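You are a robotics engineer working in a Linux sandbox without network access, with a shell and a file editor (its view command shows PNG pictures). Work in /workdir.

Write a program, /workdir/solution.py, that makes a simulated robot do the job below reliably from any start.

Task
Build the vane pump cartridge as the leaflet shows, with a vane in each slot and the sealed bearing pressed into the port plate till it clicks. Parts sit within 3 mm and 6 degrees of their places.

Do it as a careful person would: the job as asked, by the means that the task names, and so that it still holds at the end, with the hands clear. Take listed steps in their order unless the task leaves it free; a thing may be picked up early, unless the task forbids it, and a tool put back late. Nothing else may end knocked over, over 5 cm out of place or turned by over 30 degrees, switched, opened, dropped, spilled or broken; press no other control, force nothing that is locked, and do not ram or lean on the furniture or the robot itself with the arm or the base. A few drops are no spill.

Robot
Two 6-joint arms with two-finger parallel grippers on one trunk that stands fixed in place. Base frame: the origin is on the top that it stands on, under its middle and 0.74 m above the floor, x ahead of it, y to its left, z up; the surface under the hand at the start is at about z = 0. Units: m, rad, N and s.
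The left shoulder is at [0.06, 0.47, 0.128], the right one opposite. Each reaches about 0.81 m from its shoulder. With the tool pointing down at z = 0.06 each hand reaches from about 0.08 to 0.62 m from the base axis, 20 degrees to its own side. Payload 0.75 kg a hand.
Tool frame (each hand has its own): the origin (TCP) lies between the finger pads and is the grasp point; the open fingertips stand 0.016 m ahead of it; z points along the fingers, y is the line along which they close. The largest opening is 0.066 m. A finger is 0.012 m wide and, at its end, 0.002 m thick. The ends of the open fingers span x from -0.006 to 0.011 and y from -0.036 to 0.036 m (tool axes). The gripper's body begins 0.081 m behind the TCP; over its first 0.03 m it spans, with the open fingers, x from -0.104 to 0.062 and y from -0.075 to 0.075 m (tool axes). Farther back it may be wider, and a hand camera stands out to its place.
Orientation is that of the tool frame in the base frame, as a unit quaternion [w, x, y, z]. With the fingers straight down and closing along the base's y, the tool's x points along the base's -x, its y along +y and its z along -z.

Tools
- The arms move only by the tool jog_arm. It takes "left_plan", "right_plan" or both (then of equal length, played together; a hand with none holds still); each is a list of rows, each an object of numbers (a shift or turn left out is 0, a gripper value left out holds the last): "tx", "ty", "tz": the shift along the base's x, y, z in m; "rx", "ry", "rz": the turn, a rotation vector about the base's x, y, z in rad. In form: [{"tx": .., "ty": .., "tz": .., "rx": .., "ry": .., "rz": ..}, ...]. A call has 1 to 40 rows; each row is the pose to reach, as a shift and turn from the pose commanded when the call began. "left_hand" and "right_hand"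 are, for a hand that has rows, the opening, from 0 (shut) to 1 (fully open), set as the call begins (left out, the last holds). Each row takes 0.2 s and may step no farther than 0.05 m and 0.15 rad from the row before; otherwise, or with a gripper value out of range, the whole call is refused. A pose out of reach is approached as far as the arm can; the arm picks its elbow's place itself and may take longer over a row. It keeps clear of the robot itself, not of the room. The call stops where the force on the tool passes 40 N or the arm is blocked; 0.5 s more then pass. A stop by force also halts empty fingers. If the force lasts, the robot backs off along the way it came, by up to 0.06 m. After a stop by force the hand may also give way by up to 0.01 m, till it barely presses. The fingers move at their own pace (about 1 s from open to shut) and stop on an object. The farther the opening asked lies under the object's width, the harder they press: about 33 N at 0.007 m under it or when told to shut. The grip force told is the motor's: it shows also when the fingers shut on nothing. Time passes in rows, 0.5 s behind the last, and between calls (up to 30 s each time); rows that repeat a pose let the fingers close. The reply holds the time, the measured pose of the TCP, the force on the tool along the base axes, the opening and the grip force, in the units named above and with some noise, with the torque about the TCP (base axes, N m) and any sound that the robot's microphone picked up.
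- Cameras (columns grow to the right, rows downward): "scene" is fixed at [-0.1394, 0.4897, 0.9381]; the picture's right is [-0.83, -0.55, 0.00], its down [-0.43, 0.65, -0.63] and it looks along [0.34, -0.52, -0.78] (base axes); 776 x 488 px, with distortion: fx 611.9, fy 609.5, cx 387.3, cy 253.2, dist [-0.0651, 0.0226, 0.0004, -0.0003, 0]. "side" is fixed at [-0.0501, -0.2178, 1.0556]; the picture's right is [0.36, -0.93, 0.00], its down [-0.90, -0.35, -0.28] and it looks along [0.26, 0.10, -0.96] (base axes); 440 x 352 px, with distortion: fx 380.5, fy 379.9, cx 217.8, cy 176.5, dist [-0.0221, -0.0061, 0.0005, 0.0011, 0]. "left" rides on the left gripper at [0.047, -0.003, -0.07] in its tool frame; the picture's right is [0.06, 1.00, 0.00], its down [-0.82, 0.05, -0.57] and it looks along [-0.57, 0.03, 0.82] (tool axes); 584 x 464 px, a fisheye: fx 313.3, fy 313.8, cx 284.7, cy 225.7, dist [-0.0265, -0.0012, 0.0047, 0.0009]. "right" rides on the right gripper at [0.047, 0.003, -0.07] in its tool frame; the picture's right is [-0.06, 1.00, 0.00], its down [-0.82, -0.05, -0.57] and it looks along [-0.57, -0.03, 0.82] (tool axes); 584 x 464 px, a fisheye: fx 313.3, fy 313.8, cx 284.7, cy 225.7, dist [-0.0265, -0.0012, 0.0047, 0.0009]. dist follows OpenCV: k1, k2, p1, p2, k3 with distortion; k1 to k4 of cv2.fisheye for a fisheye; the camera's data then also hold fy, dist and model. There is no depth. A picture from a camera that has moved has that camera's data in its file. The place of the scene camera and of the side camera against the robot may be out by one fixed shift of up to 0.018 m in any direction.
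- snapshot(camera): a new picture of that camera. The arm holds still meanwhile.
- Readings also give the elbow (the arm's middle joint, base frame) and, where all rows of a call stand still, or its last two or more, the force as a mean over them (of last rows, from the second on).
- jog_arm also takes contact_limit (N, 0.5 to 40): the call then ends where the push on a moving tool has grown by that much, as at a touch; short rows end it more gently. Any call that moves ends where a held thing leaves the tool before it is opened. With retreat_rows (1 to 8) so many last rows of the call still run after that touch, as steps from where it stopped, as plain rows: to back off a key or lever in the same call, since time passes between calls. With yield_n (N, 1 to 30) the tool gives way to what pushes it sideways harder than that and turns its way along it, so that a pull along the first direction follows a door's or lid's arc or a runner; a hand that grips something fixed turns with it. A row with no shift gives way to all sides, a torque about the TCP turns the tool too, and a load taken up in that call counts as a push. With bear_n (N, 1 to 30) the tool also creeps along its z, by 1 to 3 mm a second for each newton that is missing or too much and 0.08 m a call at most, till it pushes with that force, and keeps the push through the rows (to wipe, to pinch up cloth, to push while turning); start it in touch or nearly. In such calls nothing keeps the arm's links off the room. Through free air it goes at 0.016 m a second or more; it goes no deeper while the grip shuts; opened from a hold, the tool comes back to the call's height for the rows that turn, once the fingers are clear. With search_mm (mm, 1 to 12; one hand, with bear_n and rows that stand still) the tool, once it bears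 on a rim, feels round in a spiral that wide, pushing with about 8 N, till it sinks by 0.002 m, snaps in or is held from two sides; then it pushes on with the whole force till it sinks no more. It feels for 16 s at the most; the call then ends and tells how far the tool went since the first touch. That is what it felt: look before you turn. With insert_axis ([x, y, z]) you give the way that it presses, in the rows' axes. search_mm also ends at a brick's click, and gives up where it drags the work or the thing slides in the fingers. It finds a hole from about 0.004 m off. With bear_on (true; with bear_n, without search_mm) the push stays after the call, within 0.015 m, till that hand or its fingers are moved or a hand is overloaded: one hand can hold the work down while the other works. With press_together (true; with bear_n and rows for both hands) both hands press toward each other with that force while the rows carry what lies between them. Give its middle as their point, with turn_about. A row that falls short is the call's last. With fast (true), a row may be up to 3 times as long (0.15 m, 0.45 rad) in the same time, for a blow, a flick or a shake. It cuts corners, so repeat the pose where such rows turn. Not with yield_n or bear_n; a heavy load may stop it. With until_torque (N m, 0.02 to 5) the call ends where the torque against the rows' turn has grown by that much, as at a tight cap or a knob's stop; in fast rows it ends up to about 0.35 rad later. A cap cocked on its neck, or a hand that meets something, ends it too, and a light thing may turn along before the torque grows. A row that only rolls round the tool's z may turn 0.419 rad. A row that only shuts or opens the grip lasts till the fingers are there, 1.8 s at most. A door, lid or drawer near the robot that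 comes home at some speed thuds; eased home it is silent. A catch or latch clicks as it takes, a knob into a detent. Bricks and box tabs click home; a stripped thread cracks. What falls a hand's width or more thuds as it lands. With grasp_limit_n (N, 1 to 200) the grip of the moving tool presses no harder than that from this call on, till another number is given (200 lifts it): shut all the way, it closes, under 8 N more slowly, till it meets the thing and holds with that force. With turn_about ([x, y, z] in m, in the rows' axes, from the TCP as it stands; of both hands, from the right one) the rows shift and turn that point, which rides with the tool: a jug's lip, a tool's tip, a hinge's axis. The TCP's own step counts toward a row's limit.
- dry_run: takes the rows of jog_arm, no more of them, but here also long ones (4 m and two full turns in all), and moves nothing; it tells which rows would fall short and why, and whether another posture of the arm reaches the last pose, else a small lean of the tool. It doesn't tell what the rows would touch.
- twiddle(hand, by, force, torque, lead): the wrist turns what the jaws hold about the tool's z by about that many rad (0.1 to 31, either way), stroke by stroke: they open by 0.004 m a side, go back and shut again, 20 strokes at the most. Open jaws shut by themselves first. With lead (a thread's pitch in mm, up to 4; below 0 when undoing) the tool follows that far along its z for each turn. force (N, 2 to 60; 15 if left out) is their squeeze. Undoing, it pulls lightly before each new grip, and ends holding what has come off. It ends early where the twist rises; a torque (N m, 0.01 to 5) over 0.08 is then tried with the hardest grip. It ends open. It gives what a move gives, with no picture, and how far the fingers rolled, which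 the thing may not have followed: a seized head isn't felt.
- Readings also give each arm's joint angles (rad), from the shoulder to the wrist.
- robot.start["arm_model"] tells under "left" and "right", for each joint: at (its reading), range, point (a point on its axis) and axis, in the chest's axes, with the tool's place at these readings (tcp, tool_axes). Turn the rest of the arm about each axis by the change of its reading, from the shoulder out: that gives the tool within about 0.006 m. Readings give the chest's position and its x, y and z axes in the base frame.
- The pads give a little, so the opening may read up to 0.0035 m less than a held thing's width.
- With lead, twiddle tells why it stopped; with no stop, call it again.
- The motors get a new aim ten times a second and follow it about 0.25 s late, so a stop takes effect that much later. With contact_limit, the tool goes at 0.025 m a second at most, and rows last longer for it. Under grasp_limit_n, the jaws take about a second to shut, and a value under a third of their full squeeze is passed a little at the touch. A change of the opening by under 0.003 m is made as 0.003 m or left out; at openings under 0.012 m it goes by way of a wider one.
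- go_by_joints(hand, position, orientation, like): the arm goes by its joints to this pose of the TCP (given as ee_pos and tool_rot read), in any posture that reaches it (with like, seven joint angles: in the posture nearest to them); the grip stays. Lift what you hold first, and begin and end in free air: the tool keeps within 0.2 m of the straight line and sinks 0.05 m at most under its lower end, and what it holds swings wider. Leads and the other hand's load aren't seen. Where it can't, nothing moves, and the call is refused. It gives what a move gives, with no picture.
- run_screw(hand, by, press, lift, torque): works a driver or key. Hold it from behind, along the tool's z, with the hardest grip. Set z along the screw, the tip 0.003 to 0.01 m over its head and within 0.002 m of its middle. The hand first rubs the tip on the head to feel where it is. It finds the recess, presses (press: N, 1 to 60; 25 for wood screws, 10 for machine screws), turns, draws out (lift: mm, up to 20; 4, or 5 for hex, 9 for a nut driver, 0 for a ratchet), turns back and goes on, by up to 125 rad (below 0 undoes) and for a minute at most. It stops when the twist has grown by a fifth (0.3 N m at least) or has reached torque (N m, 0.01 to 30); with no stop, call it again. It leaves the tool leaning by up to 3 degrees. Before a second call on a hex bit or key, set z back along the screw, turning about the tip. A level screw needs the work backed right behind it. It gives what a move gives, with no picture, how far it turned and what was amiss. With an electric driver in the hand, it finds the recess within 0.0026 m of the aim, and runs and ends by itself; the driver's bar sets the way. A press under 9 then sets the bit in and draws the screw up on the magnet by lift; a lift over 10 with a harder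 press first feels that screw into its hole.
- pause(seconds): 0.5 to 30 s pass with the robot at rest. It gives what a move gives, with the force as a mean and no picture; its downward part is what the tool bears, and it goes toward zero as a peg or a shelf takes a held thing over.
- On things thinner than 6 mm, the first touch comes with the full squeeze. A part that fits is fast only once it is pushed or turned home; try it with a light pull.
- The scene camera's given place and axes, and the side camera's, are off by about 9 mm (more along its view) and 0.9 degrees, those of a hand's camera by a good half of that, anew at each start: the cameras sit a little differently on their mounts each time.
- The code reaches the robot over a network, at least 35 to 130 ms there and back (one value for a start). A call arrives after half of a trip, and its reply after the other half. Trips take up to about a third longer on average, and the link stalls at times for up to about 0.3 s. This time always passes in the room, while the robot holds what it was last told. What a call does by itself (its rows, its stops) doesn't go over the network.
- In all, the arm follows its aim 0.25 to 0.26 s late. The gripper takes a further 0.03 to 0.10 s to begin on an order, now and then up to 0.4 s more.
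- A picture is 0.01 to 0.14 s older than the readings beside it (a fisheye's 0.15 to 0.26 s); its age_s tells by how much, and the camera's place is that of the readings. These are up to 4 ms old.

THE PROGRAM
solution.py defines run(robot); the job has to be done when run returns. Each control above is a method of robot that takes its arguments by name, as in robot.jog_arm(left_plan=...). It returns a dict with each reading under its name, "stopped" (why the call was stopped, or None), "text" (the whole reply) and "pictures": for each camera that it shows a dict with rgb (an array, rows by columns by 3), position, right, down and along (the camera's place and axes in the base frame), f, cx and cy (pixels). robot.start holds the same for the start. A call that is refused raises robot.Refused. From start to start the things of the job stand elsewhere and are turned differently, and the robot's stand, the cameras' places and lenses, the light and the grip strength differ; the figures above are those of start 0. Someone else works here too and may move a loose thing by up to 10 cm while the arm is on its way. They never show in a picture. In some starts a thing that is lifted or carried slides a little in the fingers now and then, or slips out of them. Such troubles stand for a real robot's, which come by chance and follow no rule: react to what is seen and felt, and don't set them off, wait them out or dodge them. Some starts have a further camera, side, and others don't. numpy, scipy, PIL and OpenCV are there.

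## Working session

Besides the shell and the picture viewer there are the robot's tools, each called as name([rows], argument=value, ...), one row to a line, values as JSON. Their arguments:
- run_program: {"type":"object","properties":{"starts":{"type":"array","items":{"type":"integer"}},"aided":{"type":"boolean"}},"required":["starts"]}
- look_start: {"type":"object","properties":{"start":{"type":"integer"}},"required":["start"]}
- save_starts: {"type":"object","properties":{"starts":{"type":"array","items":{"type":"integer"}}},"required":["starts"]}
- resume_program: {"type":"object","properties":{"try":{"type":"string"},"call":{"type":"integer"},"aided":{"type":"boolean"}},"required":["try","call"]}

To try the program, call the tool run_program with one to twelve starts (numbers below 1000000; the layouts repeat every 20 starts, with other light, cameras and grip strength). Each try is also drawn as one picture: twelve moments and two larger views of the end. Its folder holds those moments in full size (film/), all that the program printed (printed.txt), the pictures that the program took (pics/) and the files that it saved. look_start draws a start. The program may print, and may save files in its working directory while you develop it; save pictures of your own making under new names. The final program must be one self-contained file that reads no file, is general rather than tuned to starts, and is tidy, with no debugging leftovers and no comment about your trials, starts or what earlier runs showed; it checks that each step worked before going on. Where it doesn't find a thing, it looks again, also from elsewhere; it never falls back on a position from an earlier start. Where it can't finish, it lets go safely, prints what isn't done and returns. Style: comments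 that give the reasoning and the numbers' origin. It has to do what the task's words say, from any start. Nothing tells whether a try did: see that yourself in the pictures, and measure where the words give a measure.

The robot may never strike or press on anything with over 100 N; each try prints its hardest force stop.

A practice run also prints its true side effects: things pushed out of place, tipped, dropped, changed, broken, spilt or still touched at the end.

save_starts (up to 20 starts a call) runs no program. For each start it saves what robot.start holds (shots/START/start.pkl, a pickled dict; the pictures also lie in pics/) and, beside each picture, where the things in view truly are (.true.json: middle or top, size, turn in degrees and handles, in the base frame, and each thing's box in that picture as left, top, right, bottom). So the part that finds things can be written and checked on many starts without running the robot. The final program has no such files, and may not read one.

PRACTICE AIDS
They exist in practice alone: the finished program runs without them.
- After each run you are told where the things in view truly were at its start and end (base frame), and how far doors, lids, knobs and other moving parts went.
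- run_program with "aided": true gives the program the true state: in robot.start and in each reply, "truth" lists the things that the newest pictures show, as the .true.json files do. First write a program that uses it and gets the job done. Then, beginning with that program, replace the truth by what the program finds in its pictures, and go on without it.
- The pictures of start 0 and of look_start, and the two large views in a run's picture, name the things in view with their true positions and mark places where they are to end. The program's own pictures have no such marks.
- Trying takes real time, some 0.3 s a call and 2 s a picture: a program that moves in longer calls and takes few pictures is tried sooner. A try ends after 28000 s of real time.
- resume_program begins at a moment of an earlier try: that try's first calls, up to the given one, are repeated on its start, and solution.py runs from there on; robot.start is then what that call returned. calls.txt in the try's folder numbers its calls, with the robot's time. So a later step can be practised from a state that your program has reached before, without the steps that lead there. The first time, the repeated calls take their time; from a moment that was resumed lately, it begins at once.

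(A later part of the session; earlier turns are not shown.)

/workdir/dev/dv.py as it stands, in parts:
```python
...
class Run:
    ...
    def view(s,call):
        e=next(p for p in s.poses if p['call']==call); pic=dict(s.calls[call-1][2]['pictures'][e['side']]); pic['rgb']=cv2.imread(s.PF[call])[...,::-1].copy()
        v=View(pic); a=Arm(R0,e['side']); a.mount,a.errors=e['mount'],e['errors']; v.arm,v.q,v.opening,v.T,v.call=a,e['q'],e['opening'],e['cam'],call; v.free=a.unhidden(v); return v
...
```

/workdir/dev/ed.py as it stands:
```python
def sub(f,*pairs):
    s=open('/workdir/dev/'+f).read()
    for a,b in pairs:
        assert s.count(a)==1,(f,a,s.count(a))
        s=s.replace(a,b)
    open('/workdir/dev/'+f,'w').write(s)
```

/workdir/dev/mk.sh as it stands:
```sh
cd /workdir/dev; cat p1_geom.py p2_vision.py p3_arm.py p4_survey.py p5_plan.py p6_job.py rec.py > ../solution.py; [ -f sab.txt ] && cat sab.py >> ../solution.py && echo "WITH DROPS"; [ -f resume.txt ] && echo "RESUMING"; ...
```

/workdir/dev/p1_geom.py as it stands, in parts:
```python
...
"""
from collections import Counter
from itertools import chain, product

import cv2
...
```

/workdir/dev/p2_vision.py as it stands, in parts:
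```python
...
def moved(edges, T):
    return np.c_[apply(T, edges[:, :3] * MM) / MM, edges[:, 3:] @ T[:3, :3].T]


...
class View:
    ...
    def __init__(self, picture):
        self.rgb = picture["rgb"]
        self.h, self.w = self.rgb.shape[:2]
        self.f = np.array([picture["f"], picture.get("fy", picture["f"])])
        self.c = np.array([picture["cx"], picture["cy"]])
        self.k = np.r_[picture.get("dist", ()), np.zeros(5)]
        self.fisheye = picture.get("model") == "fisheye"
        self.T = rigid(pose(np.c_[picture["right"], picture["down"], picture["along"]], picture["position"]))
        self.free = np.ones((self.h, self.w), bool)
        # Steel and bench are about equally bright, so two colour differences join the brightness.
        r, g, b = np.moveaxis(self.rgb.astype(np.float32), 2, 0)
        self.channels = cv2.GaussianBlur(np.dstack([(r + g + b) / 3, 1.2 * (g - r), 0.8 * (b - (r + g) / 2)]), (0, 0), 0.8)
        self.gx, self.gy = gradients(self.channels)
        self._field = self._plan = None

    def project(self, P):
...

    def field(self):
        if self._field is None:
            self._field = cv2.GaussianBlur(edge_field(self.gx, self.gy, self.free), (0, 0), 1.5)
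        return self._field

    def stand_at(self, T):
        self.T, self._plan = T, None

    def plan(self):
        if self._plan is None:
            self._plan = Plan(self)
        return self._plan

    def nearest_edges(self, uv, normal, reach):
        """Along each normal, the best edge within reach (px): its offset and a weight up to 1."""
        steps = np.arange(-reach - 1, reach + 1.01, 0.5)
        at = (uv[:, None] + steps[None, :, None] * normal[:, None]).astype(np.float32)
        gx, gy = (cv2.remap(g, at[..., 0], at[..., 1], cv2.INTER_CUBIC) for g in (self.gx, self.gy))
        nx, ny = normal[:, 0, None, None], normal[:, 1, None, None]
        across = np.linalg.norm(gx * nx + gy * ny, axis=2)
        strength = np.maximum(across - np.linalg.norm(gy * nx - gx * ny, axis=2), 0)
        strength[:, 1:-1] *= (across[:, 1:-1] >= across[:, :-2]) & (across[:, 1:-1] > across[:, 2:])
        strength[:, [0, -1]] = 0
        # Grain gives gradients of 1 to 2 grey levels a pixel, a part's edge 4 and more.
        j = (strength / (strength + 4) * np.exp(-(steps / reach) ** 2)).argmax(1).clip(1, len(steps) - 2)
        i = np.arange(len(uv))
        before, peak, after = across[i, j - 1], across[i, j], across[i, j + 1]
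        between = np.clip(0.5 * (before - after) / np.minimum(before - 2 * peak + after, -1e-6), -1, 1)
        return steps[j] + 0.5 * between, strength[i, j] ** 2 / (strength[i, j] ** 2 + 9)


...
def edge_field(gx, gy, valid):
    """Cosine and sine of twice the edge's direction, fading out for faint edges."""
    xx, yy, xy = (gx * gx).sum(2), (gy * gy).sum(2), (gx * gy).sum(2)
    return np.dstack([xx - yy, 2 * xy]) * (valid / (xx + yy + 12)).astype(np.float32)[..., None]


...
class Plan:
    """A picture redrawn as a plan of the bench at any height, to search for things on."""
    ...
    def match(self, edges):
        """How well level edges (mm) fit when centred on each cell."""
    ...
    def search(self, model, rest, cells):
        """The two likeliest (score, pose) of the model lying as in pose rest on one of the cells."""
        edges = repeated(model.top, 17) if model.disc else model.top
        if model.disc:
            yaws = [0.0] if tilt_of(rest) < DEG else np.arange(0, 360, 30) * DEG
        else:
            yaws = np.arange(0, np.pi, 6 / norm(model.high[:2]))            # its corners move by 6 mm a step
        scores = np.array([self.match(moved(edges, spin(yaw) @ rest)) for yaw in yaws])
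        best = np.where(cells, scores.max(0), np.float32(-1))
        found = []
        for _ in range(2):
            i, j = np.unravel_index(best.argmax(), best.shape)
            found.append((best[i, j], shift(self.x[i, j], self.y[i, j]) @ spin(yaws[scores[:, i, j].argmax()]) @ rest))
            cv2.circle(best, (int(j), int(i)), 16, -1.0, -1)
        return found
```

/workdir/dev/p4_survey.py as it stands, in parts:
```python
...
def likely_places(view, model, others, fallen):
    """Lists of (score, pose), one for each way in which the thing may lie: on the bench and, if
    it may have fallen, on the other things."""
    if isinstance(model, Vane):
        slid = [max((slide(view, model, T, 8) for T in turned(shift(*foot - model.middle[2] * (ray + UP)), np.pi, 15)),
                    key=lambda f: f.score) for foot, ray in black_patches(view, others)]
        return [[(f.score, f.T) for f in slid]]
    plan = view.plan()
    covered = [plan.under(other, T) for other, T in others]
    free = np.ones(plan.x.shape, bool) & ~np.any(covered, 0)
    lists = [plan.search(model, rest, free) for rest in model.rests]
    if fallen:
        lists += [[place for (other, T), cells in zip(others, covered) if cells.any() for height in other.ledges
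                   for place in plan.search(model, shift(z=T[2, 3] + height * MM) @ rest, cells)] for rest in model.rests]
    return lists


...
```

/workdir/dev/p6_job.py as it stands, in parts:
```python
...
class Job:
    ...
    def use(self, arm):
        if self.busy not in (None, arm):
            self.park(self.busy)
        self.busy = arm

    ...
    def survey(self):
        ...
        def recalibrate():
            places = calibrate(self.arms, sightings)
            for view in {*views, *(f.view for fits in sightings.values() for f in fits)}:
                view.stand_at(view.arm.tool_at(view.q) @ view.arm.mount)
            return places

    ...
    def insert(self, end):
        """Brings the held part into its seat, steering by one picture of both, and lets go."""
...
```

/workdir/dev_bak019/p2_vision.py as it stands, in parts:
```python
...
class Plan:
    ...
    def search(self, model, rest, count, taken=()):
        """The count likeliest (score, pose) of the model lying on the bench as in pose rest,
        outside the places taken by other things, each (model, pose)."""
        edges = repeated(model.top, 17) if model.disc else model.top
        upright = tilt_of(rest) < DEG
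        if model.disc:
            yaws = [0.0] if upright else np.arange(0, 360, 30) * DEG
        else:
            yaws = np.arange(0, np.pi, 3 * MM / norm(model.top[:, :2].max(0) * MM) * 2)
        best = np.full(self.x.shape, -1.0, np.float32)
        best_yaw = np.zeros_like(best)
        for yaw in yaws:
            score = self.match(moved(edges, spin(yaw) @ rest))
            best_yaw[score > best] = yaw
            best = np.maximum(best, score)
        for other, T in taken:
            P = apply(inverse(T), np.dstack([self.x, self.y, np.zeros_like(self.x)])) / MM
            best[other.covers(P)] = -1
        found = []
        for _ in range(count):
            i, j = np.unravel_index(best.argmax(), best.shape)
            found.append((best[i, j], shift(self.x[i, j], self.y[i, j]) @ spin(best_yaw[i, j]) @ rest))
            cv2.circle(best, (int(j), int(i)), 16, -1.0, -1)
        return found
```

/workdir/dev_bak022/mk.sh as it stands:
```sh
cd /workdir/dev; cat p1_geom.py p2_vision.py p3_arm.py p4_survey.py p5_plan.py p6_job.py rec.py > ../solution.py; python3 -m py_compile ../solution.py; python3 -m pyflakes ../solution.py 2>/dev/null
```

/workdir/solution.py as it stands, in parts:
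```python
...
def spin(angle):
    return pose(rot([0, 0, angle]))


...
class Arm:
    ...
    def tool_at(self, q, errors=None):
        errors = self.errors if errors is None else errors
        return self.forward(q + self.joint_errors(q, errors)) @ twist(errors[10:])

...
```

```bash
cd /workdir; sed -n 331,700p dev/p6_job.py; cat dev/rec.py
```

```text
            thing.T = home() @ shift(z=SEATS[model].rest * MM) @ spin(yaw_of(inverse(home()) @ seen.T) * (model is ROTOR))
            self.missing.remove([thing])
            self.things.append(thing)
            self.stack.append(thing)
        return seated

    # ---- picking up and setting down

    def pick(self, thing, way):
        arm, grasp = way.arm, way.grasp
        self.use(arm)
        thing.T, arm.intent = way.start, way.start @ grasp.tool
        group = self.racked if thing in self.racked else [thing]

        def sight(spread, reach):
            if not self.sight(arm.look(), group, spread, reach):
                self.lose(group)
                raise Setback(f"the {group[0].model.name} is not where it was")

        arm.grip(grasp.opening)
        tool = thing.T @ grasp.tool
        back = max(CARRY + 0.01 - apply(tool, TIP)[2], 0.05) / tool[2, 2]
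        arm.travel(arm.pulled_in(tool @ shift(z=back)), CARRY)
        sight((6, 6, 4, 1, 1, 3), 25)
        # A fallen vane is too small to tell its height by, so the fingertips feel for the bench.
        short = 4 if thing.model is FALLEN[0] else 0
        for k in range(7):
            above = short if k else 22
            arm.land(shift(z=above * MM) @ levelled(thing.T) @ grasp.tool, PICK_RISE - above if k < 2 else 30)
            sight((2, 2, 2, 1, 1, 2), 10)
            off = untwist(inverse(shift(z=above * MM) @ levelled(thing.T) @ grasp.tool) @ arm.tool) / UNITS
            log(' pick off', off)
            if k and np.all(abs(off) < (1 + 0.1 * k) * np.array([1.2, 0.8, 1.6, 2, 2, 2])):
                break
        if short:
            arm.sink(3 * short, give=2)
            thing.T = shift(z=(arm.tool[2, 3] - (thing.T @ grasp.tool)[2, 3])) @ thing.T
        arm.grip(0, rows=7)
        thing.handled = True
        log(' closed', arm.opening, arm.reply[arm.side + '_grip_force'], arm.reply[arm.side + '_force'])
        if thing in self.racked:
            self.racked.remove(thing)
        if abs(arm.opening - grasp.width) > 3.5:
            arm.grip(grasp.opening)
            self.lose([thing])
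            raise Setback(f"the fingers have missed the {thing.model.name}")
        self.things.remove(thing)
        self.hold = Hold(arm, grasp, thing)
        arm.glide(24, hold=0)
        arm.move(arm.raised(arm.target, 0.03), step=0.015)
        log(' lifted', arm.opening, arm.reply[arm.side + '_force'])
        self.hold.measure(arm.look())

    def let_go(self):
        hold, thing = self.hold, self.hold.thing
        thing.T = hold.place
        if thing.model in FALLEN and tilt_of(thing.T) > 45 * DEG:
            thing.model, thing.T = VANE, thing.T @ inverse(UPRIGHT[thing.model])
        hold.arm.grip(hold.grasp.opening)
        self.hold = None
        self.things.append(thing)

    def set_down(self, place, measure=True):
        hold, arm = self.hold, self.hold.arm
        arm.travel(hold.tool_for(shift(z=PICK_RISE * MM) @ place), CARRY + 0.02)
        if measure:
            hold.measure(arm.look())
        arm.land(hold.tool_for(shift(z=12 * MM) @ place), 30)
        arm.sink(24, give=3)
        hold.check()
        self.let_go()
        arm.glide(32, hold=0)

    def put_aside(self):
        """After a setback: stands the part that was in the fingers on the bench, to be taken afresh."""
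        hold, thing = self.hold, self.hold.thing
        try:
            hold.check()
            cloud = self.cloud()
            place = next((T for _, spot in self.spots(thing) for T in turned(spot @ spin(yaw_of(hold.place)), 2 * np.pi, 30)
                          if strain(hold.arm, hold.tool_for(T), hold.grasp, PICK_RISE, cloud) < 6), None)
            if place is None:
                raise Unfinished(f"there is no room for the {thing.model.name}")
            self.set_down(place, measure=False)
        except Setback:
            if hold.arm.opening > 1.5:
                raise
            self.let_go()
        self.lose([thing])

    # ---- fitting

    def insert(self, end):
        """Brings the held part into its seat, steering by one picture of both, and lets go."""
        hold, arm, model = self.hold, self.hold.arm, self.hold.thing.model
        seat = SEATS[model]
        base = self.thing(ROTOR) if model is VANE else self.stack[0]
        home = inverse(base.T) @ shift(z=-seat.release * MM) @ end
        if model is VANE:
            # It goes in further out, clear of the slot's end and of the ring's wall 30 to 33 mm out.
            home = home @ shift((1.7 + 0.3 * (bore(yaw_of(inverse(self.stack[0].T) @ end)) - 30)) * MM)

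        def over(height):
            return hold.tool_for(base.T @ home @ shift(z=height * MM))

        def offset():
            return untwist(inverse(base.T @ home) @ hold.place) / UNITS

        def measure(close):
            view = arm.look()
            # Close over its slot a vane is black on black.
            if close and model is VANE:
                hold.check()
            else:
                hold.measure(view)
            cover = [(model, hold.place)]
            self.sight(view, self.stack, (1, 1, 1, 0.3, 0.3, 0.4) if close else (3, 3, 3, 0.7, 0.7, 1.5), 6 if close else 14, cover, least=0.4)
            if model is VANE:
                self.sight_rotor(view, cover)

        for attempt in range(4):
            first = over(max(seat.clear, CARRY / MM - seat.height))
            if model in (RING, PLATE):
                # These hide much of the fixture, so the first look is from 70 mm aside.
                side = first[:3, 1] * np.sign(first[:3, 1] @ (arm.shoulder - first[:3, 3]))
                first = shift(*0.07 * side) @ first
            arm.travel(first, CARRY + apply(arm.tool, TIP)[2] - hold.place[2, 3])
            measure(close=False)
            for k in range(7):
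                height = seat.entry + (4 if k else 13)
                arm.land(over(height), seat.clear - height)
                measure(close=True)
                off = offset() - [0, 0, height, 0, 0, 0]
                log(' seat off', off)
                if k and np.all(abs(off) < (1 + 0.08 * k) * seat.slack):
                    break
            if np.any(abs(off) > 3 * seat.slack):
                raise Setback(f"the {model.name} can't be lined up with its seat")
            arm.sink(offset()[2] - seat.release + seat.push)
            log(' at', offset())
            for _ in range(2):
                if offset()[2] > seat.release + 5:
                    arm.feel()
                    log(' felt', offset())
            hold.check()
            if offset()[2] < seat.caught:
                if model is VANE:
                    self.tuck_in()
                self.let_go()
                self.lose([hold.thing])
                return arm.glide(32, hold=0)
            arm.rise(seat.entry + 8 - offset()[2])
        raise Setback(f"the {model.name} does not go in")

    def tuck_in(self):
        """Slides the held vane in against the end of its slot, where the leaflet shows it."""
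        arm = self.hold.arm
        out = (self.hold.place - self.thing(ROTOR).T)[:2, 3]
        inwards = shift(*out * ((VANE_R - 2) * MM / norm(out) - 1))         # the last 2 mm are the push
        before = self.hold.place
        arm.follow(arm.straight(arm.target, inwards @ arm.target))
        log(' tuck r %.1f ->' % (norm(out) / MM), untwist(inverse(before) @ self.hold.place) / UNITS)

    def take_further(self, thing):
        """Takes a part to its seat or, if no one grasp will do, to a better place on the bench.
        Tells whether there was a way."""
        model, cloud = thing.model, self.cloud(thing)
        if model in FALLEN:
            standing = [T @ UPRIGHT[model] for _, spot in self.spots(thing)[:40:4] for T in turned(spot, 2 * np.pi, 30)]
            endings = holds(self.arms, RIGHTING[model], standing, PICK_RISE, cloud)
        else:
            seat = SEATS[model]
            endings = holds(self.arms, GRASPS[model], [shift(z=seat.release * MM) @ T for T in self.homes(model)],
                            seat.clear - seat.release, cloud)
        way = direct = direct_way(model, levelled(thing.T), endings, cloud)
        if not direct or direct.cost > 2 * DETOUR:
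            beginnings = holds(self.arms, GRASPS[model], alike(model, levelled(thing.T))[:2], PICK_RISE, cloud)
            relay = way_to_the_bench(model, beginnings, endings, self.spots(thing), cloud)
            log('  costs', direct and direct.cost, relay and relay.cost)
            if relay and (not direct or relay.cost + DETOUR < direct.cost):
                way = relay
        if way:
            log('===', 'direct' if way is direct else 'relay', model.name, model.high, way.arm.side, 'lean %.0f cost %.1f' % (np.arcsin(way.grasp.tool[2, 0]) / DEG, way.cost), way.end[:2, 3])
            self.pick(thing, way)
            way.arm.intent = way.end @ way.grasp.tool
            if way is direct and model in SEATS:
                self.insert(way.end)
            else:
                self.set_down(way.end)
        return bool(way)

    def reach_for(self, thing, grasps, above):
        """Brings the open fingers to that height (mm) over a grasp of a seated part."""
        ways = holds(self.arms, grasps, [thing.T], 35, self.cloud(thing))
        if not ways:
            raise Unfinished(f"no hand reaches the {thing.model.name}")
        _, arm, grasp, _ = ways[0]
        self.use(arm)
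        arm.intent = thing.T @ grasp.tool
        arm.grip(grasp.opening)
        arm.travel(shift(z=0.035) @ arm.intent, CARRY)
        for k in range(7):
            self.sight(arm.look(), self.stack, (2, 2, 2, 0.5, 0.5, 1), 10, least=0.4)
            off = untwist(inverse(shift(z=above * MM) @ thing.T @ grasp.tool) @ arm.tool) / UNITS
            log(' reach off', off)
            if k > 1 and np.all(abs(off[:2]) < (1 + 0.1 * k) * np.array([1.0, 0.7])):
                break
            height = above if k else 13
            arm.land(shift(z=height * MM) @ thing.T @ grasp.tool, 35 - height)
        return arm, grasp

    @property
    def rotor_turn(self):
        """How far the rotor has turned from where the leaflet shows it."""
        return wrap(yaw_of(inverse(self.homes(ROTOR)[0]) @ self.thing(ROTOR).T), ROTOR.period)

    def square_rotor(self):
        """Turns the rotor back by its shaft, as feeling for a slot may have turned it."""
        log('=== square %.1f' % (self.rotor_turn / DEG))
        rotor = self.thing(ROTOR)
        arm, grasp = self.reach_for(rotor, GRASPS[ROTOR], 0)
        arm.grip(0, rows=7)
        back = rotor.T @ spin(-self.rotor_turn) @ inverse(rotor.T)
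        arm.follow([arm.joints_for(blend(arm.target, back @ arm.target, t)) for t in (0.5, 1)], hold=2)
        arm.grip(grasp.opening)
        carry_along(self.stack[2:], back @ rotor.T)
        self.lose([self.stack.pop()])               # so that it is all looked at again
        arm.glide(32, hold=0)

    def press_bearing(self):
        """Pushes the bearing down with the fingertips, harder and harder till it clicks."""
        bearing = self.thing(BEARING)
        arm, grasp = self.reach_for(bearing, PRESSES, 4)
        # Each step adds about 4 N; the robot's own stop at 40 N ends the pressing at the latest.
        for _ in range(14):
            arm.glide(-4)
            log(' press', untwist(inverse(bearing.T @ grasp.tool) @ arm.tool) / UNITS, arm.reply[arm.side + '_force'])
            if self.clicked:
                return arm.rise(35)
        raise Setback("the bearing has not clicked")

    # ---- step by step

    @property
    def due(self):
        """The kind of part that goes on next; None when all are on."""
        return (ORDER + [None])[len(self.stack) - 1]

    @property
    def clicked(self):
        return self.due is None and any(sound in arm.heard for arm in self.arms for sound in ("snap", "click"))

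    def step(self):
        """Does the next thing that the state of the job calls for."""
        if not self.stack:
            self.survey()
        elif self.hold:
            self.put_aside()
        elif self.missing:
            self.find(self.missing[0])
        elif self.due is PLATE and abs(self.rotor_turn) > 3.5 * DEG:
            self.square_rotor()
        elif self.due:
            for arm in self.arms:
                arm.heard = ""
            loose = [t for t in self.things if t.model.name == self.due.name and t not in self.stack]
            if not any(self.take_further(t) for t in sorted(loose, key=lambda t: t in self.racked)):
                raise Unfinished(f"no hand can bring the {self.due.name} to its seat")
        else:
            self.press_bearing()

    def back_off(self):
        """Takes the hand, and what it holds, straight up from where a step has failed."""
        if self.busy:
            self.busy.snags.append(self.busy.intent)
            lowest = min(apply(self.busy.tool, TIP)[2], self.hold.place[2, 3] if self.hold else 1)
            self.busy.rise(np.clip((CARRY - lowest) / MM, 8, 60))

    def build(self):
        steps, failed = Counter(), False
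        while not (self.stack and self.clicked):
            steps[len(self.stack)] += 1
            if steps[len(self.stack)] > PATIENCE:
                raise Unfinished("too many setbacks")
            try:
                if failed:
                    self.back_off()
                failed = False
                self.step()
            except Setback as setback:
                print("Setback:", setback)
                log('=== SETBACK', setback)
                failed = True

    def stand_clear(self):
        for action in (self.back_off, lambda: self.hold and self.put_aside(), lambda: self.use(None)):
            try:
                action()
            except (Setback, Unfinished) as trouble:
                print("While standing clear:", trouble)


def run(robot):
    job = Job(robot)
    try:
        job.build()
        print("Done: all parts are seen in their seats, and the bearing has clicked home.")
    except Unfinished as reason:
        unfitted = Counter(model.name for model in ORDER[max(len(job.stack) - 1, 0):])
        print(f"Not done, as {reason}.  Not fitted: {dict(unfitted)}.  The bearing is not pressed home.")
    job.stand_clear()


# ---- DEV ONLY: recorder
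import pickle as _pickle, time as _time, builtins as _b
np.set_printoptions(suppress=True, precision=2, linewidth=170)
_LOG = open('log.txt', 'w')
def log(*a):
    _b.print('[%d]' % len(_REC.calls), *a, file=_LOG, flush=True)
_SHOWN = []; _POSES = []
def _name(m):
    if isinstance(m, Group): return [(_name(k), T) for k, T in m.members]
    return next((k for k, v in _MODELS.items() if v is m), '?')
def show(view, model, T, others=()):
    n = getattr(view, 'call', len(_REC.calls))
    _SHOWN.append((n, view.arm.side, visible_edges(view, model, T, others)[1].astype(np.float32)))
    _POSES.append(dict(call=n, side=view.arm.side, cam=view.T, mount=view.arm.mount, errors=view.arm.errors, q=view.q, opening=view.opening,
                       model=_name(model), T=T, others=[(_name(m), W) for m, W in others]))
def _strip(r):
    r = dict(r)
    if 'pictures' in r:
        r['pictures'] = {c: {k: v for k, v in p.items() if k != 'rgb'} for c, p in r['pictures'].items()}
    return r
class _Recorder:
    def __init__(self, robot):
        self._r = robot; self.start = robot.start; self.Refused = robot.Refused; self.calls = []
    def __getattr__(self, name):
        def call(**kw):
            try:
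                r = getattr(self._r, name)(**kw)
            except self.Refused as e:
                self.calls.append((name, kw, str(e))); log('REFUSED', name, e); raise
            self.calls.append((name, kw, _strip(r)))
            odd = [k for k in r if not k.startswith(('left_', 'right_', 'chest')) and 'joints allow' not in k and k not in ('clock', 'stopped', 'text', 'pictures', 'truth', 'stops so far')]
            if name != 'snapshot' and (r.get('stopped') or odd): log('NOTE', name, r.get('stopped'), [(k, r[k]) for k in odd])
            return r
        return call
_look = Arm.look
def _looked(self):
    v = _look(self); v.call = len(_REC.calls); return v
Arm.look = _looked
_run = run
def run(robot):
    global _REC
    _REC = _Recorder(robot)
    t = _time.process_time()
    try:
        _run(_REC)
    finally:
        log('cpu', _time.process_time() - t)
        _pickle.dump((_strip(robot.start), _REC.calls), open('rec.pkl', 'wb')); _pickle.dump(_SHOWN, open('shown.pkl', 'wb')); _pickle.dump(_POSES, open('poses.pkl', 'wb'))

# ---- DEV ONLY: states for resume_program
import os as _os
_MODELS = {**{k: v for k, v in globals().items() if isinstance(v, Model)}, 'FLAT': FALLEN[0], 'EDGE': FALLEN[1]}
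def _save(job):
    if job.hold or not job.stack: return
    names = {id(v): k for k, v in _MODELS.items()}
    pack = lambda o: (('thing', id(o)) if isinstance(o, Thing) else ('arm', o.side) if isinstance(o, Arm) else [pack(x) for x in o] if isinstance(o, list) else o)
    things = {id(t): {**vars(t), 'model': names[id(t.model)]} for t in job.things + sum(job.missing, [])}
    _pickle.dump(dict(things=things, job={k: pack(v) for k, v in vars(job).items() if k not in ('robot', 'arms')},
                      arms={a.side: {k: v for k, v in vars(a).items() if k not in ('robot', 'reply')} for a in job.arms},
                      replies={a.side: _strip(a.reply) for a in job.arms}), open('state_%d.pkl' % (len(_REC.calls) + _BASE), 'wb'))
def _load(job, f):
    d = _pickle.load(open(f, 'rb')); things = {}
    for k, v in d['things'].items():
        things[k] = Thing(_MODELS[v['model']], v['T']); things[k].handled = v.get('handled', False)
    arms = {a.side: a for a in job.arms}
    unpack = lambda o: ([unpack(x) for x in o] if isinstance(o, list) else things[o[1]] if isinstance(o, tuple) and o[0] == 'thing' else arms[o[1]] if isinstance(o, tuple) and o[0] == 'arm' else o)
    vars(job).update({k: unpack(v) for k, v in d['job'].items()})
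    for s, a in arms.items(): vars(a).update(d['arms'][s]); a.reply = d['replies'][s]
_BASE = 0
_step = Job.step
def _saved_step(self):
    _save(self); return _step(self)
Job.step = _saved_step
if _os.path.exists('/workdir/dev/resume.txt'):
    _f = open('/workdir/dev/resume.txt').read().strip(); _BASE = int(_f.split('_')[-1][:-4])
    Job.survey = lambda self: _load(self, _f)
    _init = Arm.__init__
    def _arm_init(self, robot, side):
        real = robot.start; robot.start = _pickle.load(open('/workdir/shots/0/start.pkl', 'rb')); _init(self, robot, side); robot.start = real
    Arm.__init__ = _arm_init
```

run_program(starts=[60,63,65,72,74,75,76,78,79,70])

```text
start 60: the simulator could not run this start; take another

start 63: the simulator could not run this start; take another

start 65: the simulator could not run this start; take another

start 72: the simulator could not run this start; take another

start 74: the simulator could not run this start; take another

start 75: the simulator could not run this start; take another

start 76: the simulator could not run this start; take another

start 78: the simulator could not run this start; take another

start 79: the simulator could not run this start; take another

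start 70: the simulator could not run this start; take another
```

```bash
cd /workdir; ls -dt runs/* | head -15; ls dev/sab.txt dev/resume.txt 2>&1; python3 -m py_compile solution.py && echo ok; wc solution.py; df -h /workdir /tmp | cat; du -sh runs; free -m
```

```text
runs/027_start76
runs/027_start63
runs/027_start60
runs/027_start79
runs/027_start74
runs/027_start78
runs/027_start75
runs/027_start70
runs/027_start65
runs/027_start72
runs/026_start49
runs/026_start46
runs/026_start47
runs/026_start44
runs/026_start50
ls: cannot access 'dev/sab.txt': No such file or directory
ls: cannot access 'dev/resume.txt': No such file or directory
ok
 2026 13391 99828 solution.py
Filesystem      Size  Used Avail Use% Mounted on
/dev/vda        252G  4.5G   77G   6% /
/dev/vda        252G  4.5G   77G   6% /
3.0G	runs
               total        used        free      shared  buff/cache   available
Mem:            3984         327        3726          13         110        3657
Swap:              0           0           0
```

```bash
cd /workdir; ls -la runs/027_start60 runs/027_start70 runs/027_start76; for s in 60 70; do tail -5 runs/027_start$s/*.txt; done
```

```text
runs/027_start60:
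total 132
drwxr-xr-x  4 agent agent  4096 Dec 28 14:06 .
drwxr-xr-x 80 agent agent  4096 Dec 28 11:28 ..
drwxr-xr-x  2 agent agent  4096 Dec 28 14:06 .link
-rw-r--r--  1 agent agent  3738 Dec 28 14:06 log.txt
drwxr-xr-x  2 agent agent  4096 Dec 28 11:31 pics
-rw-r--r--  1 agent agent     0 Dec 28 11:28 printed.txt
-rw-r--r--  1 agent agent 99828 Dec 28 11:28 solution.py
-rw-r--r--  1 agent agent  9762 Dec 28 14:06 state_43.pkl

runs/027_start70:
total 132
drwxr-xr-x  4 agent agent  4096 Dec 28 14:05 .
drwxr-xr-x 80 agent agent  4096 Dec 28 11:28 ..
drwxr-xr-x  2 agent agent  4096 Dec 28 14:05 .link
-rw-r--r--  1 agent agent  3504 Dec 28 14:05 log.txt
drwxr-xr-x  2 agent agent  4096 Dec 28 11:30 pics
-rw-r--r--  1 agent agent     0 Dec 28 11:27 printed.txt
-rw-r--r--  1 agent agent 99828 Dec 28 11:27 solution.py
-rw-r--r--  1 agent agent  9767 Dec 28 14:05 state_43.pkl

runs/027_start76:
total 132
drwxr-xr-x  4 agent agent  4096 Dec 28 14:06 .
drwxr-xr-x 80 agent agent  4096 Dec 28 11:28 ..
drwxr-xr-x  2 agent agent  4096 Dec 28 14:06 .link
-rw-r--r--  1 agent agent  3481 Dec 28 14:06 log.txt
drwxr-xr-x  2 agent agent  4096 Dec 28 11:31 pics
-rw-r--r--  1 agent agent     0 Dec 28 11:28 printed.txt
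-rw-r--r--  1 agent agent 99828 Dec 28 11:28 solution.py
-rw-r--r--  1 agent agent  9762 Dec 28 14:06 state_43.pkltail: option used in invalid context -- 5
tail: option used in invalid context -- 5
```

```bash
cd /workdir; tail -n 12 runs/027_start60/log.txt; ls -la --time-style=full-iso runs/027_start60/pics | tail -n 4; uptime; ps aux --sort=-%cpu | head -5
```

```text
[43] mast [0. 0. 0. 0. 0. 0.]
[43] foot [  60. -470.    0.    0.    0.    0.]
[43] foot [ 60. 470.   0.   0.   0.   0.]
[43] fixture [ 235.44   -0.44    0.     -0.     -0.   -179.7 ]
[43] leaflet [470. -68.   0.   0.   0.   0.]
[43] vane rack [ 165.86 -191.14    0.      0.      0.     60.09]
[43] rotor block [269.17 285.69   0.     0.     0.     0.09]
[43] port plate [ 360.96 -177.35    0.      0.      0.    154.69]
[43] cam ring [159.33 188.05   0.     0.     0.    -2.17]
[43] rotor [390.61 191.77   0.18   0.     0.    44.23]
[43] bearing [ 348.37 -375.37   -3.91    0.      0.     -0.  ]
[43] === direct cam ring [41.98 42.   24.  ] left lean 0 cost 0.4 [ 0.24 -0.  ]
-rw-r--r-- 1 agent agent    276 1970-01-01 00:00:00.000000000 +0000 051_left.json
-rw-r--r-- 1 agent agent 410660 1970-01-01 00:00:00.000000000 +0000 051_left.png
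-rw-r--r-- 1 agent agent    276 1970-01-01 00:00:00.000000000 +0000 053_left.json
-rw-r--r-- 1 agent agent 410606 1970-01-01 00:00:00.000000000 +0000 053_left.png
 14:11:09 up  9:13,  0 users,  load average: 0.15, 7.62, 15.18
USER       PID %CPU %MEM    VSZ   RSS TTY      STAT START   TIME COMMAND
root        51  5.1  0.0      0     0 ?        S    04:57  28:35 [kswapd0]
root       353  0.6  0.0      0     0 ?        I<   04:57   3:36 [kworker/1:1H-kblockd]
root         1  0.5  0.3  66084 13984 ?        S<Ll 04:57   3:18 /process_api --firecracker-init --addr 0.0.0.0:2024 --max-ws-buffer-size 32768 --block-local-connections --log-vsock-port 5002 --control-vsock-port 5001 --listen-vsock-port 2024 --tcp-readiness-only --auth-required
```

```bash
cd /workdir; cat dev/replay.py; cat dev/rerun.py; sed -n 1,60p dev/dv.py
```

```text
import glob,pickle,cv2
def picfiles(d):
    start,calls=pickle.load(open(d+'/rec.pkl','rb'))
    fs=sorted([f for f in glob.glob(d+'/pics/*.png') if not f.split('/')[-1].startswith('000_')],key=lambda f:int(f.split('/')[-1].split('_')[0]))
    ks=[k+1 for k,c in enumerate(calls) if c[0]=='snapshot']
    fs=fs[len(fs)-len(ks):]
    return dict(zip(ks,fs))
def aims(d,A):
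    """per call: side, list of commanded poses, reply"""
    import numpy as np
    from dv import pose,rot,Rotation
    start,calls=pickle.load(open(d+'/rec.pkl','rb')); aim={}; out={}
    for k,(n,kw,r) in enumerate(calls):
        if n=='go_by_joints':
            w,x,y,z=kw['orientation']; aim[kw['hand']]=pose(Rotation.from_quat([x,y,z,w]).as_matrix(),kw['position'])
        if n=='jog_arm':
            s='left' if 'left_plan' in kw else 'right'
            rows=[pose(rot([p['rx'],p['ry'],p['rz']])@aim[s][:3,:3],aim[s][:3,3]+[p['tx'],p['ty'],p['tz']]) for p in kw[s+'_plan']]
            aim[s]=rows[-1]; out[k+1]=(s,rows,r)
    return out
# usage: rerun.py RUN  -> replays that run's program offline with the new recorder, writes poses.pkl
import sys,glob,pickle,cv2,os,shutil
from replay import picfiles
d=glob.glob(f'/workdir/runs/{sys.argv[1]}*')[0]
src=open(d+'/solution.py').read().split('# ---- DEV ONLY')[0]+open('/workdir/dev/rec.py').read()
start,calls=pickle.load(open(d+'/rec.pkl','rb')); PF=picfiles(d)
rgb=lambda f: cv2.imread(f)[...,::-1].copy()
for c in start['pictures']: start['pictures'][c]['rgb']=rgb(d+f'/pics/000_{c}.png')
class Fake:
    class Refused(Exception): pass
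    def __init__(s): s.start=start; s.k=0
    def __getattr__(s,name):
        def call(**kw):
            n,_,r=calls[s.k]; s.k+=1; assert n==name,(s.k,n,name)
            if isinstance(r,str): raise s.Refused(r)
            if n=='snapshot': r['pictures'][kw['camera']]['rgb']=rgb(PF[s.k])
            return r
        return call
os.makedirs('/tmp/rr',exist_ok=True); os.chdir('/tmp/rr'); G={}
exec(compile(src,'sol','exec'),G)
try: G['run'](Fake())
except Exception as e: print('ended',repr(e))
shutil.copy('poses.pkl',d)
import pickle, json, glob, time, os
for _f in ('p1_geom','p2_vision','p3_arm','p4_survey','p5_plan','p6_job'):
    _p=f'/workdir/dev/{_f}.py'
    if os.path.exists(_p): exec(compile(open(_p).read(),_p,'exec'))
from mont import mont
log=print
show=lambda *a,**k:None
FLAT,EDGE=FALLEN
np.set_printoptions(suppress=True,precision=2,linewidth=170)
def start(i): return pickle.load(open(f'/workdir/shots/{i}/start.pkl','rb'))
def truth(i):
    th={}
    for f in glob.glob(f'/workdir/shots/{i}/pics/*.true.json'):
        for t in json.load(open(f))['things']: th[(t['name'],tuple(t['centre']))]=t
    return list(th.values())
def overlay(v,items,sc=2,half=None,others=()):
    im=cv2.resize(v.rgb[...,::-1],None,fx=sc,fy=sc,interpolation=cv2.INTER_CUBIC); U=[]
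    for k,(m,T) in enumerate(items):
        P,uv,n=visible_edges(v,m,T,[o for o in list(items)+list(others) if o[1] is not T]); U.append(uv)
        for p in uv: cv2.circle(im,tuple(np.round((p+.5)*sc-.5).astype(int)),1,[(0,0,255),(255,0,255),(0,255,255),(255,255,0)][k%4],-1)
    if half:
        uv=U[0] if len(U[0]) else np.array([[292,232]]); c=np.round((uv.min(0)+uv.max(0))/2*sc).astype(int); H=half*sc
        im=cv2.copyMakeBorder(im,H,H,H,H,cv2.BORDER_CONSTANT)[c[1]:c[1]+2*H,c[0]:c[0]+2*H]
    return im
FX={0:(.24,0),3:(.24,0),5:(.24,-.1),11:(.29,-.05),13:(.24,.05),15:(.24,.1),19:(.29,.1),9:(.29,.15),12:(.29,.15),16:(.29,.15),17:(.29,.15),18:(.29,.15)}
class R0: start=None
def load(f,arm=None):
    d=pickle.load(open(f,'rb'))
    if arm is None:
        if R0.start is None: R0.start=start(0)
        arm=Arm(R0,d['side'])
    v=View(d['picture']); arm.mount=d['mount']; v.q,v.opening=d['q'],d['opening']; v.T=arm.tool_at(v.q)@arm.mount; v.free=arm.unhidden(v); v.arm=arm; return v
def bundle(build,p0,views,poses,free,rounds=(3,2,1.5),others=None):
    """refine params 'free' of build(p) and per-view poses"""
    p=dict(p0); poses=list(poses)
    for r in rounds:
        m=build(p); data=[]
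        for i,(v,T) in enumerate(zip(views,poses)):
            eye=inverse(inverse(v.T)@T)[:3,3]/MM; E=m.outline(eye)
            P,uv,n=visible_edges(v,m,T,others[i] if others else ())
            idx=np.array([np.argmin(((E[:,:3]*MM-x)**2).sum(1)) for x in P]); off,w=v.nearest_edges(uv,n,r)
            data.append((v,inverse(v.T)@T,eye,idx,n,(uv*n).sum(1)+off,w))
        def res(x):
            q=dict(p); q.update({k:p[k]+x[i] for i,k in enumerate(free)}); mm=build(q); o=len(free)
            return np.concatenate([((v.project(apply(C@twist(x[o+6*i:o+6*i+6]*np.repeat([MM,DEG],3)),mm.outline(eye)[idx,:3]*MM))*n).sum(1)-t)*w for i,(v,C,eye,idx,n,t,w) in enumerate(data)]+[x[:o]*.1])
        s=least_squares(res,np.zeros(len(free)+6*len(views)),loss='cauchy',f_scale=.5,max_nfev=8)
        p.update({k:p[k]+s.x[i] for i,k in enumerate(free)}); o=len(free)
        poses=[T@twist(s.x[o+6*i:o+6*i+6]*np.repeat([MM,DEG],3)) for i,T in enumerate(poses)]
        print('cost %.1f'%s.cost,{k:round(float(p[k]),2) for k in free})
    return p,poses
from replay import picfiles
class Run:
    def __init__(s,name):
        s.d=glob.glob(f'/workdir/runs/{name}*')[0]; s.start,s.calls=pickle.load(open(s.d+'/rec.pkl','rb')); s.PF=picfiles(s.d); s.poses=pickle.load(open(s.d+'/poses.pkl','rb'))
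        if R0.start is None: R0.start=start(0)
    def view(s,call):
        e=next(p for p in s.poses if p['call']==call); pic=dict(s.calls[call-1][2]['pictures'][e['side']]); pic['rgb']=cv2.imread(s.PF[call])[...,::-1].copy()
        v=View(pic); a=Arm(R0,e['side']); a.mount,a.errors=e['mount'],e['errors']; v.arm,v.q,v.opening,v.T,v.call=a,e['q'],e['opening'],e['cam'],call; v.free=a.unhidden(v); return v
    def items(s,call): return [(s.model(p['model']),p['T'],[(s.model(m),W) for m,W in p['others'] if m!='?']) for p in s.poses if p['call']==call]
    def model(s,m):
```

```bash
cd /workdir/dev; grep -n "stand_at\|\.plan()\|\.gx\|\.gy\|\.field()\|\.channels" p?_*.py; cat > /tmp/e.py <<'E'
import sys; sys.path.insert(0,'/workdir/dev')
from ed import sub
sub('p1_geom.py',("from collections import Counter\n","from collections import Counter\nfrom functools import lru_cache\n"))
sub('p2_vision.py',
('''        self.gx, self.gy = gradients(self.channels)
        self._field = self._plan = None
''',''),
('''    def field(self):
        if self._field is None:
            self._field = cv2.GaussianBlur(edge_field(self.gx, self.gy, self.free), (0, 0), 1.5)
        return self._field

    def stand_at(self, T):
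        self.T, self._plan = T, None

    def plan(self):
        if self._plan is None:
            self._plan = Plan(self)
        return self._plan
''','''    # These two take 9 MB a view, so they are kept only for the view in use.
    @lru_cache(maxsize=1)
    def gradients(self):
        return gradients(self.channels)

    @lru_cache(maxsize=1)
    def field(self):
        return cv2.GaussianBlur(edge_field(*self.gradients(), self.free), (0, 0), 1.5)
'''),
('for g in (self.gx, self.gy))','for g in self.gradients())'))
sub('p4_survey.py',('plan = view.plan()','plan = Plan(view)'))
sub('p6_job.py',('view.stand_at(view.arm.tool_at(view.q) @ view.arm.mount)','view.T = view.arm.tool_at(view.q) @ view.arm.mount'))
E
python3 /tmp/e.py; sh mk.sh; python3 mem.py 023_start36 /workdir/solution.py
```

```text
p2_vision.py:244:        self.channels = cv2.GaussianBlur(np.dstack([(r + g + b) / 3, 1.2 * (g - r), 0.8 * (b - (r + g) / 2)]), (0, 0), 0.8)
p2_vision.py:245:        self.gx, self.gy = gradients(self.channels)
p2_vision.py:287:        return np.clip(3 - brightness / (0.3 * np.median(self.channels[self.free, 0])), 0, 1)
p2_vision.py:291:            self._field = cv2.GaussianBlur(edge_field(self.gx, self.gy, self.free), (0, 0), 1.5)
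p2_vision.py:294:    def stand_at(self, T):
p2_vision.py:306:        gx, gy = (cv2.remap(g, at[..., 0], at[..., 1], cv2.INTER_CUBIC) for g in (self.gx, self.gy))
p2_vision.py:407:    field = cv2.copyMakeBorder(view.field(), reach, reach, reach, reach, cv2.BORDER_CONSTANT)
p2_vision.py:445:            image = cv2.GaussianBlur(cv2.remap(view.channels, uv[..., 0], uv[..., 1], cv2.INTER_LINEAR), (0, 0), 0.6)
p4_survey.py:44:    black = ((view.blackness(view.channels[..., 0]) > 0.8) & view.free).astype(np.float32)
p4_survey.py:70:    plan = view.plan()
p4_survey.py:152:        paper = cv2.morphologyEx(view.channels[..., 0], cv2.MORPH_CLOSE, np.ones((7, 7)))      # without the print
p6_job.py:201:                view.stand_at(view.arm.tool_at(view.q) @ view.arm.mount)
import 105
1 peak 117 now 107 dt 0.7
7 peak 141 now 141 dt 0.2
16 peak 239 now 154 dt 10.0
35 peak 273 now 188 dt 10.3
44 peak 301 now 237 dt 45.2
Setback: the cam ring is not where it was
50 peak 301 now 192 dt 0.0
100 peak 301 now 193 dt 0.1
150 peak 301 now 193 dt 0.1
200 peak 301 now 194 dt 0.1
250 peak 301 now 195 dt 0.0
ended AssertionError((284, 'jog_arm', 'snapshot'))
peak 301 cpu 86.25731251
```

```bash
cd /workdir/dev; cat > /tmp/e.py <<'E'
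import sys; sys.path.insert(0,'/workdir/dev')
from ed import sub
sub('p2_vision.py',
('''        scores = np.array([self.match(moved(edges, spin(yaw) @ rest)) for yaw in yaws])
        best = np.where(cells, scores.max(0), np.float32(-1))
''','''        best, best_yaw = np.full(cells.shape, -1.0), np.zeros(cells.shape)
        for yaw in yaws:
            score = self.match(moved(edges, spin(yaw) @ rest))
            better = cells & (score > best)
            best[better], best_yaw[better] = score[better], yaw
'''),
('spin(yaws[scores[:, i, j].argmax()])','spin(best_yaw[i, j])'))
E
python3 /tmp/e.py; sh mk.sh; python3 mem.py 023_start36 /workdir/solution.py
```

```text
import 105
1 peak 118 now 107 dt 0.6
7 peak 142 now 142 dt 0.2
16 peak 179 now 156 dt 9.3
35 peak 212 now 194 dt 10.1
44 peak 234 now 210 dt 47.5
Setback: the cam ring is not where it was
50 peak 234 now 146 dt 0.0
100 peak 234 now 156 dt 0.1
150 peak 234 now 157 dt 0.1
200 peak 234 now 158 dt 0.1
250 peak 234 now 159 dt 0.0
ended AssertionError((284, 'jog_arm', 'snapshot'))
peak 234 cpu 86.732086634
```

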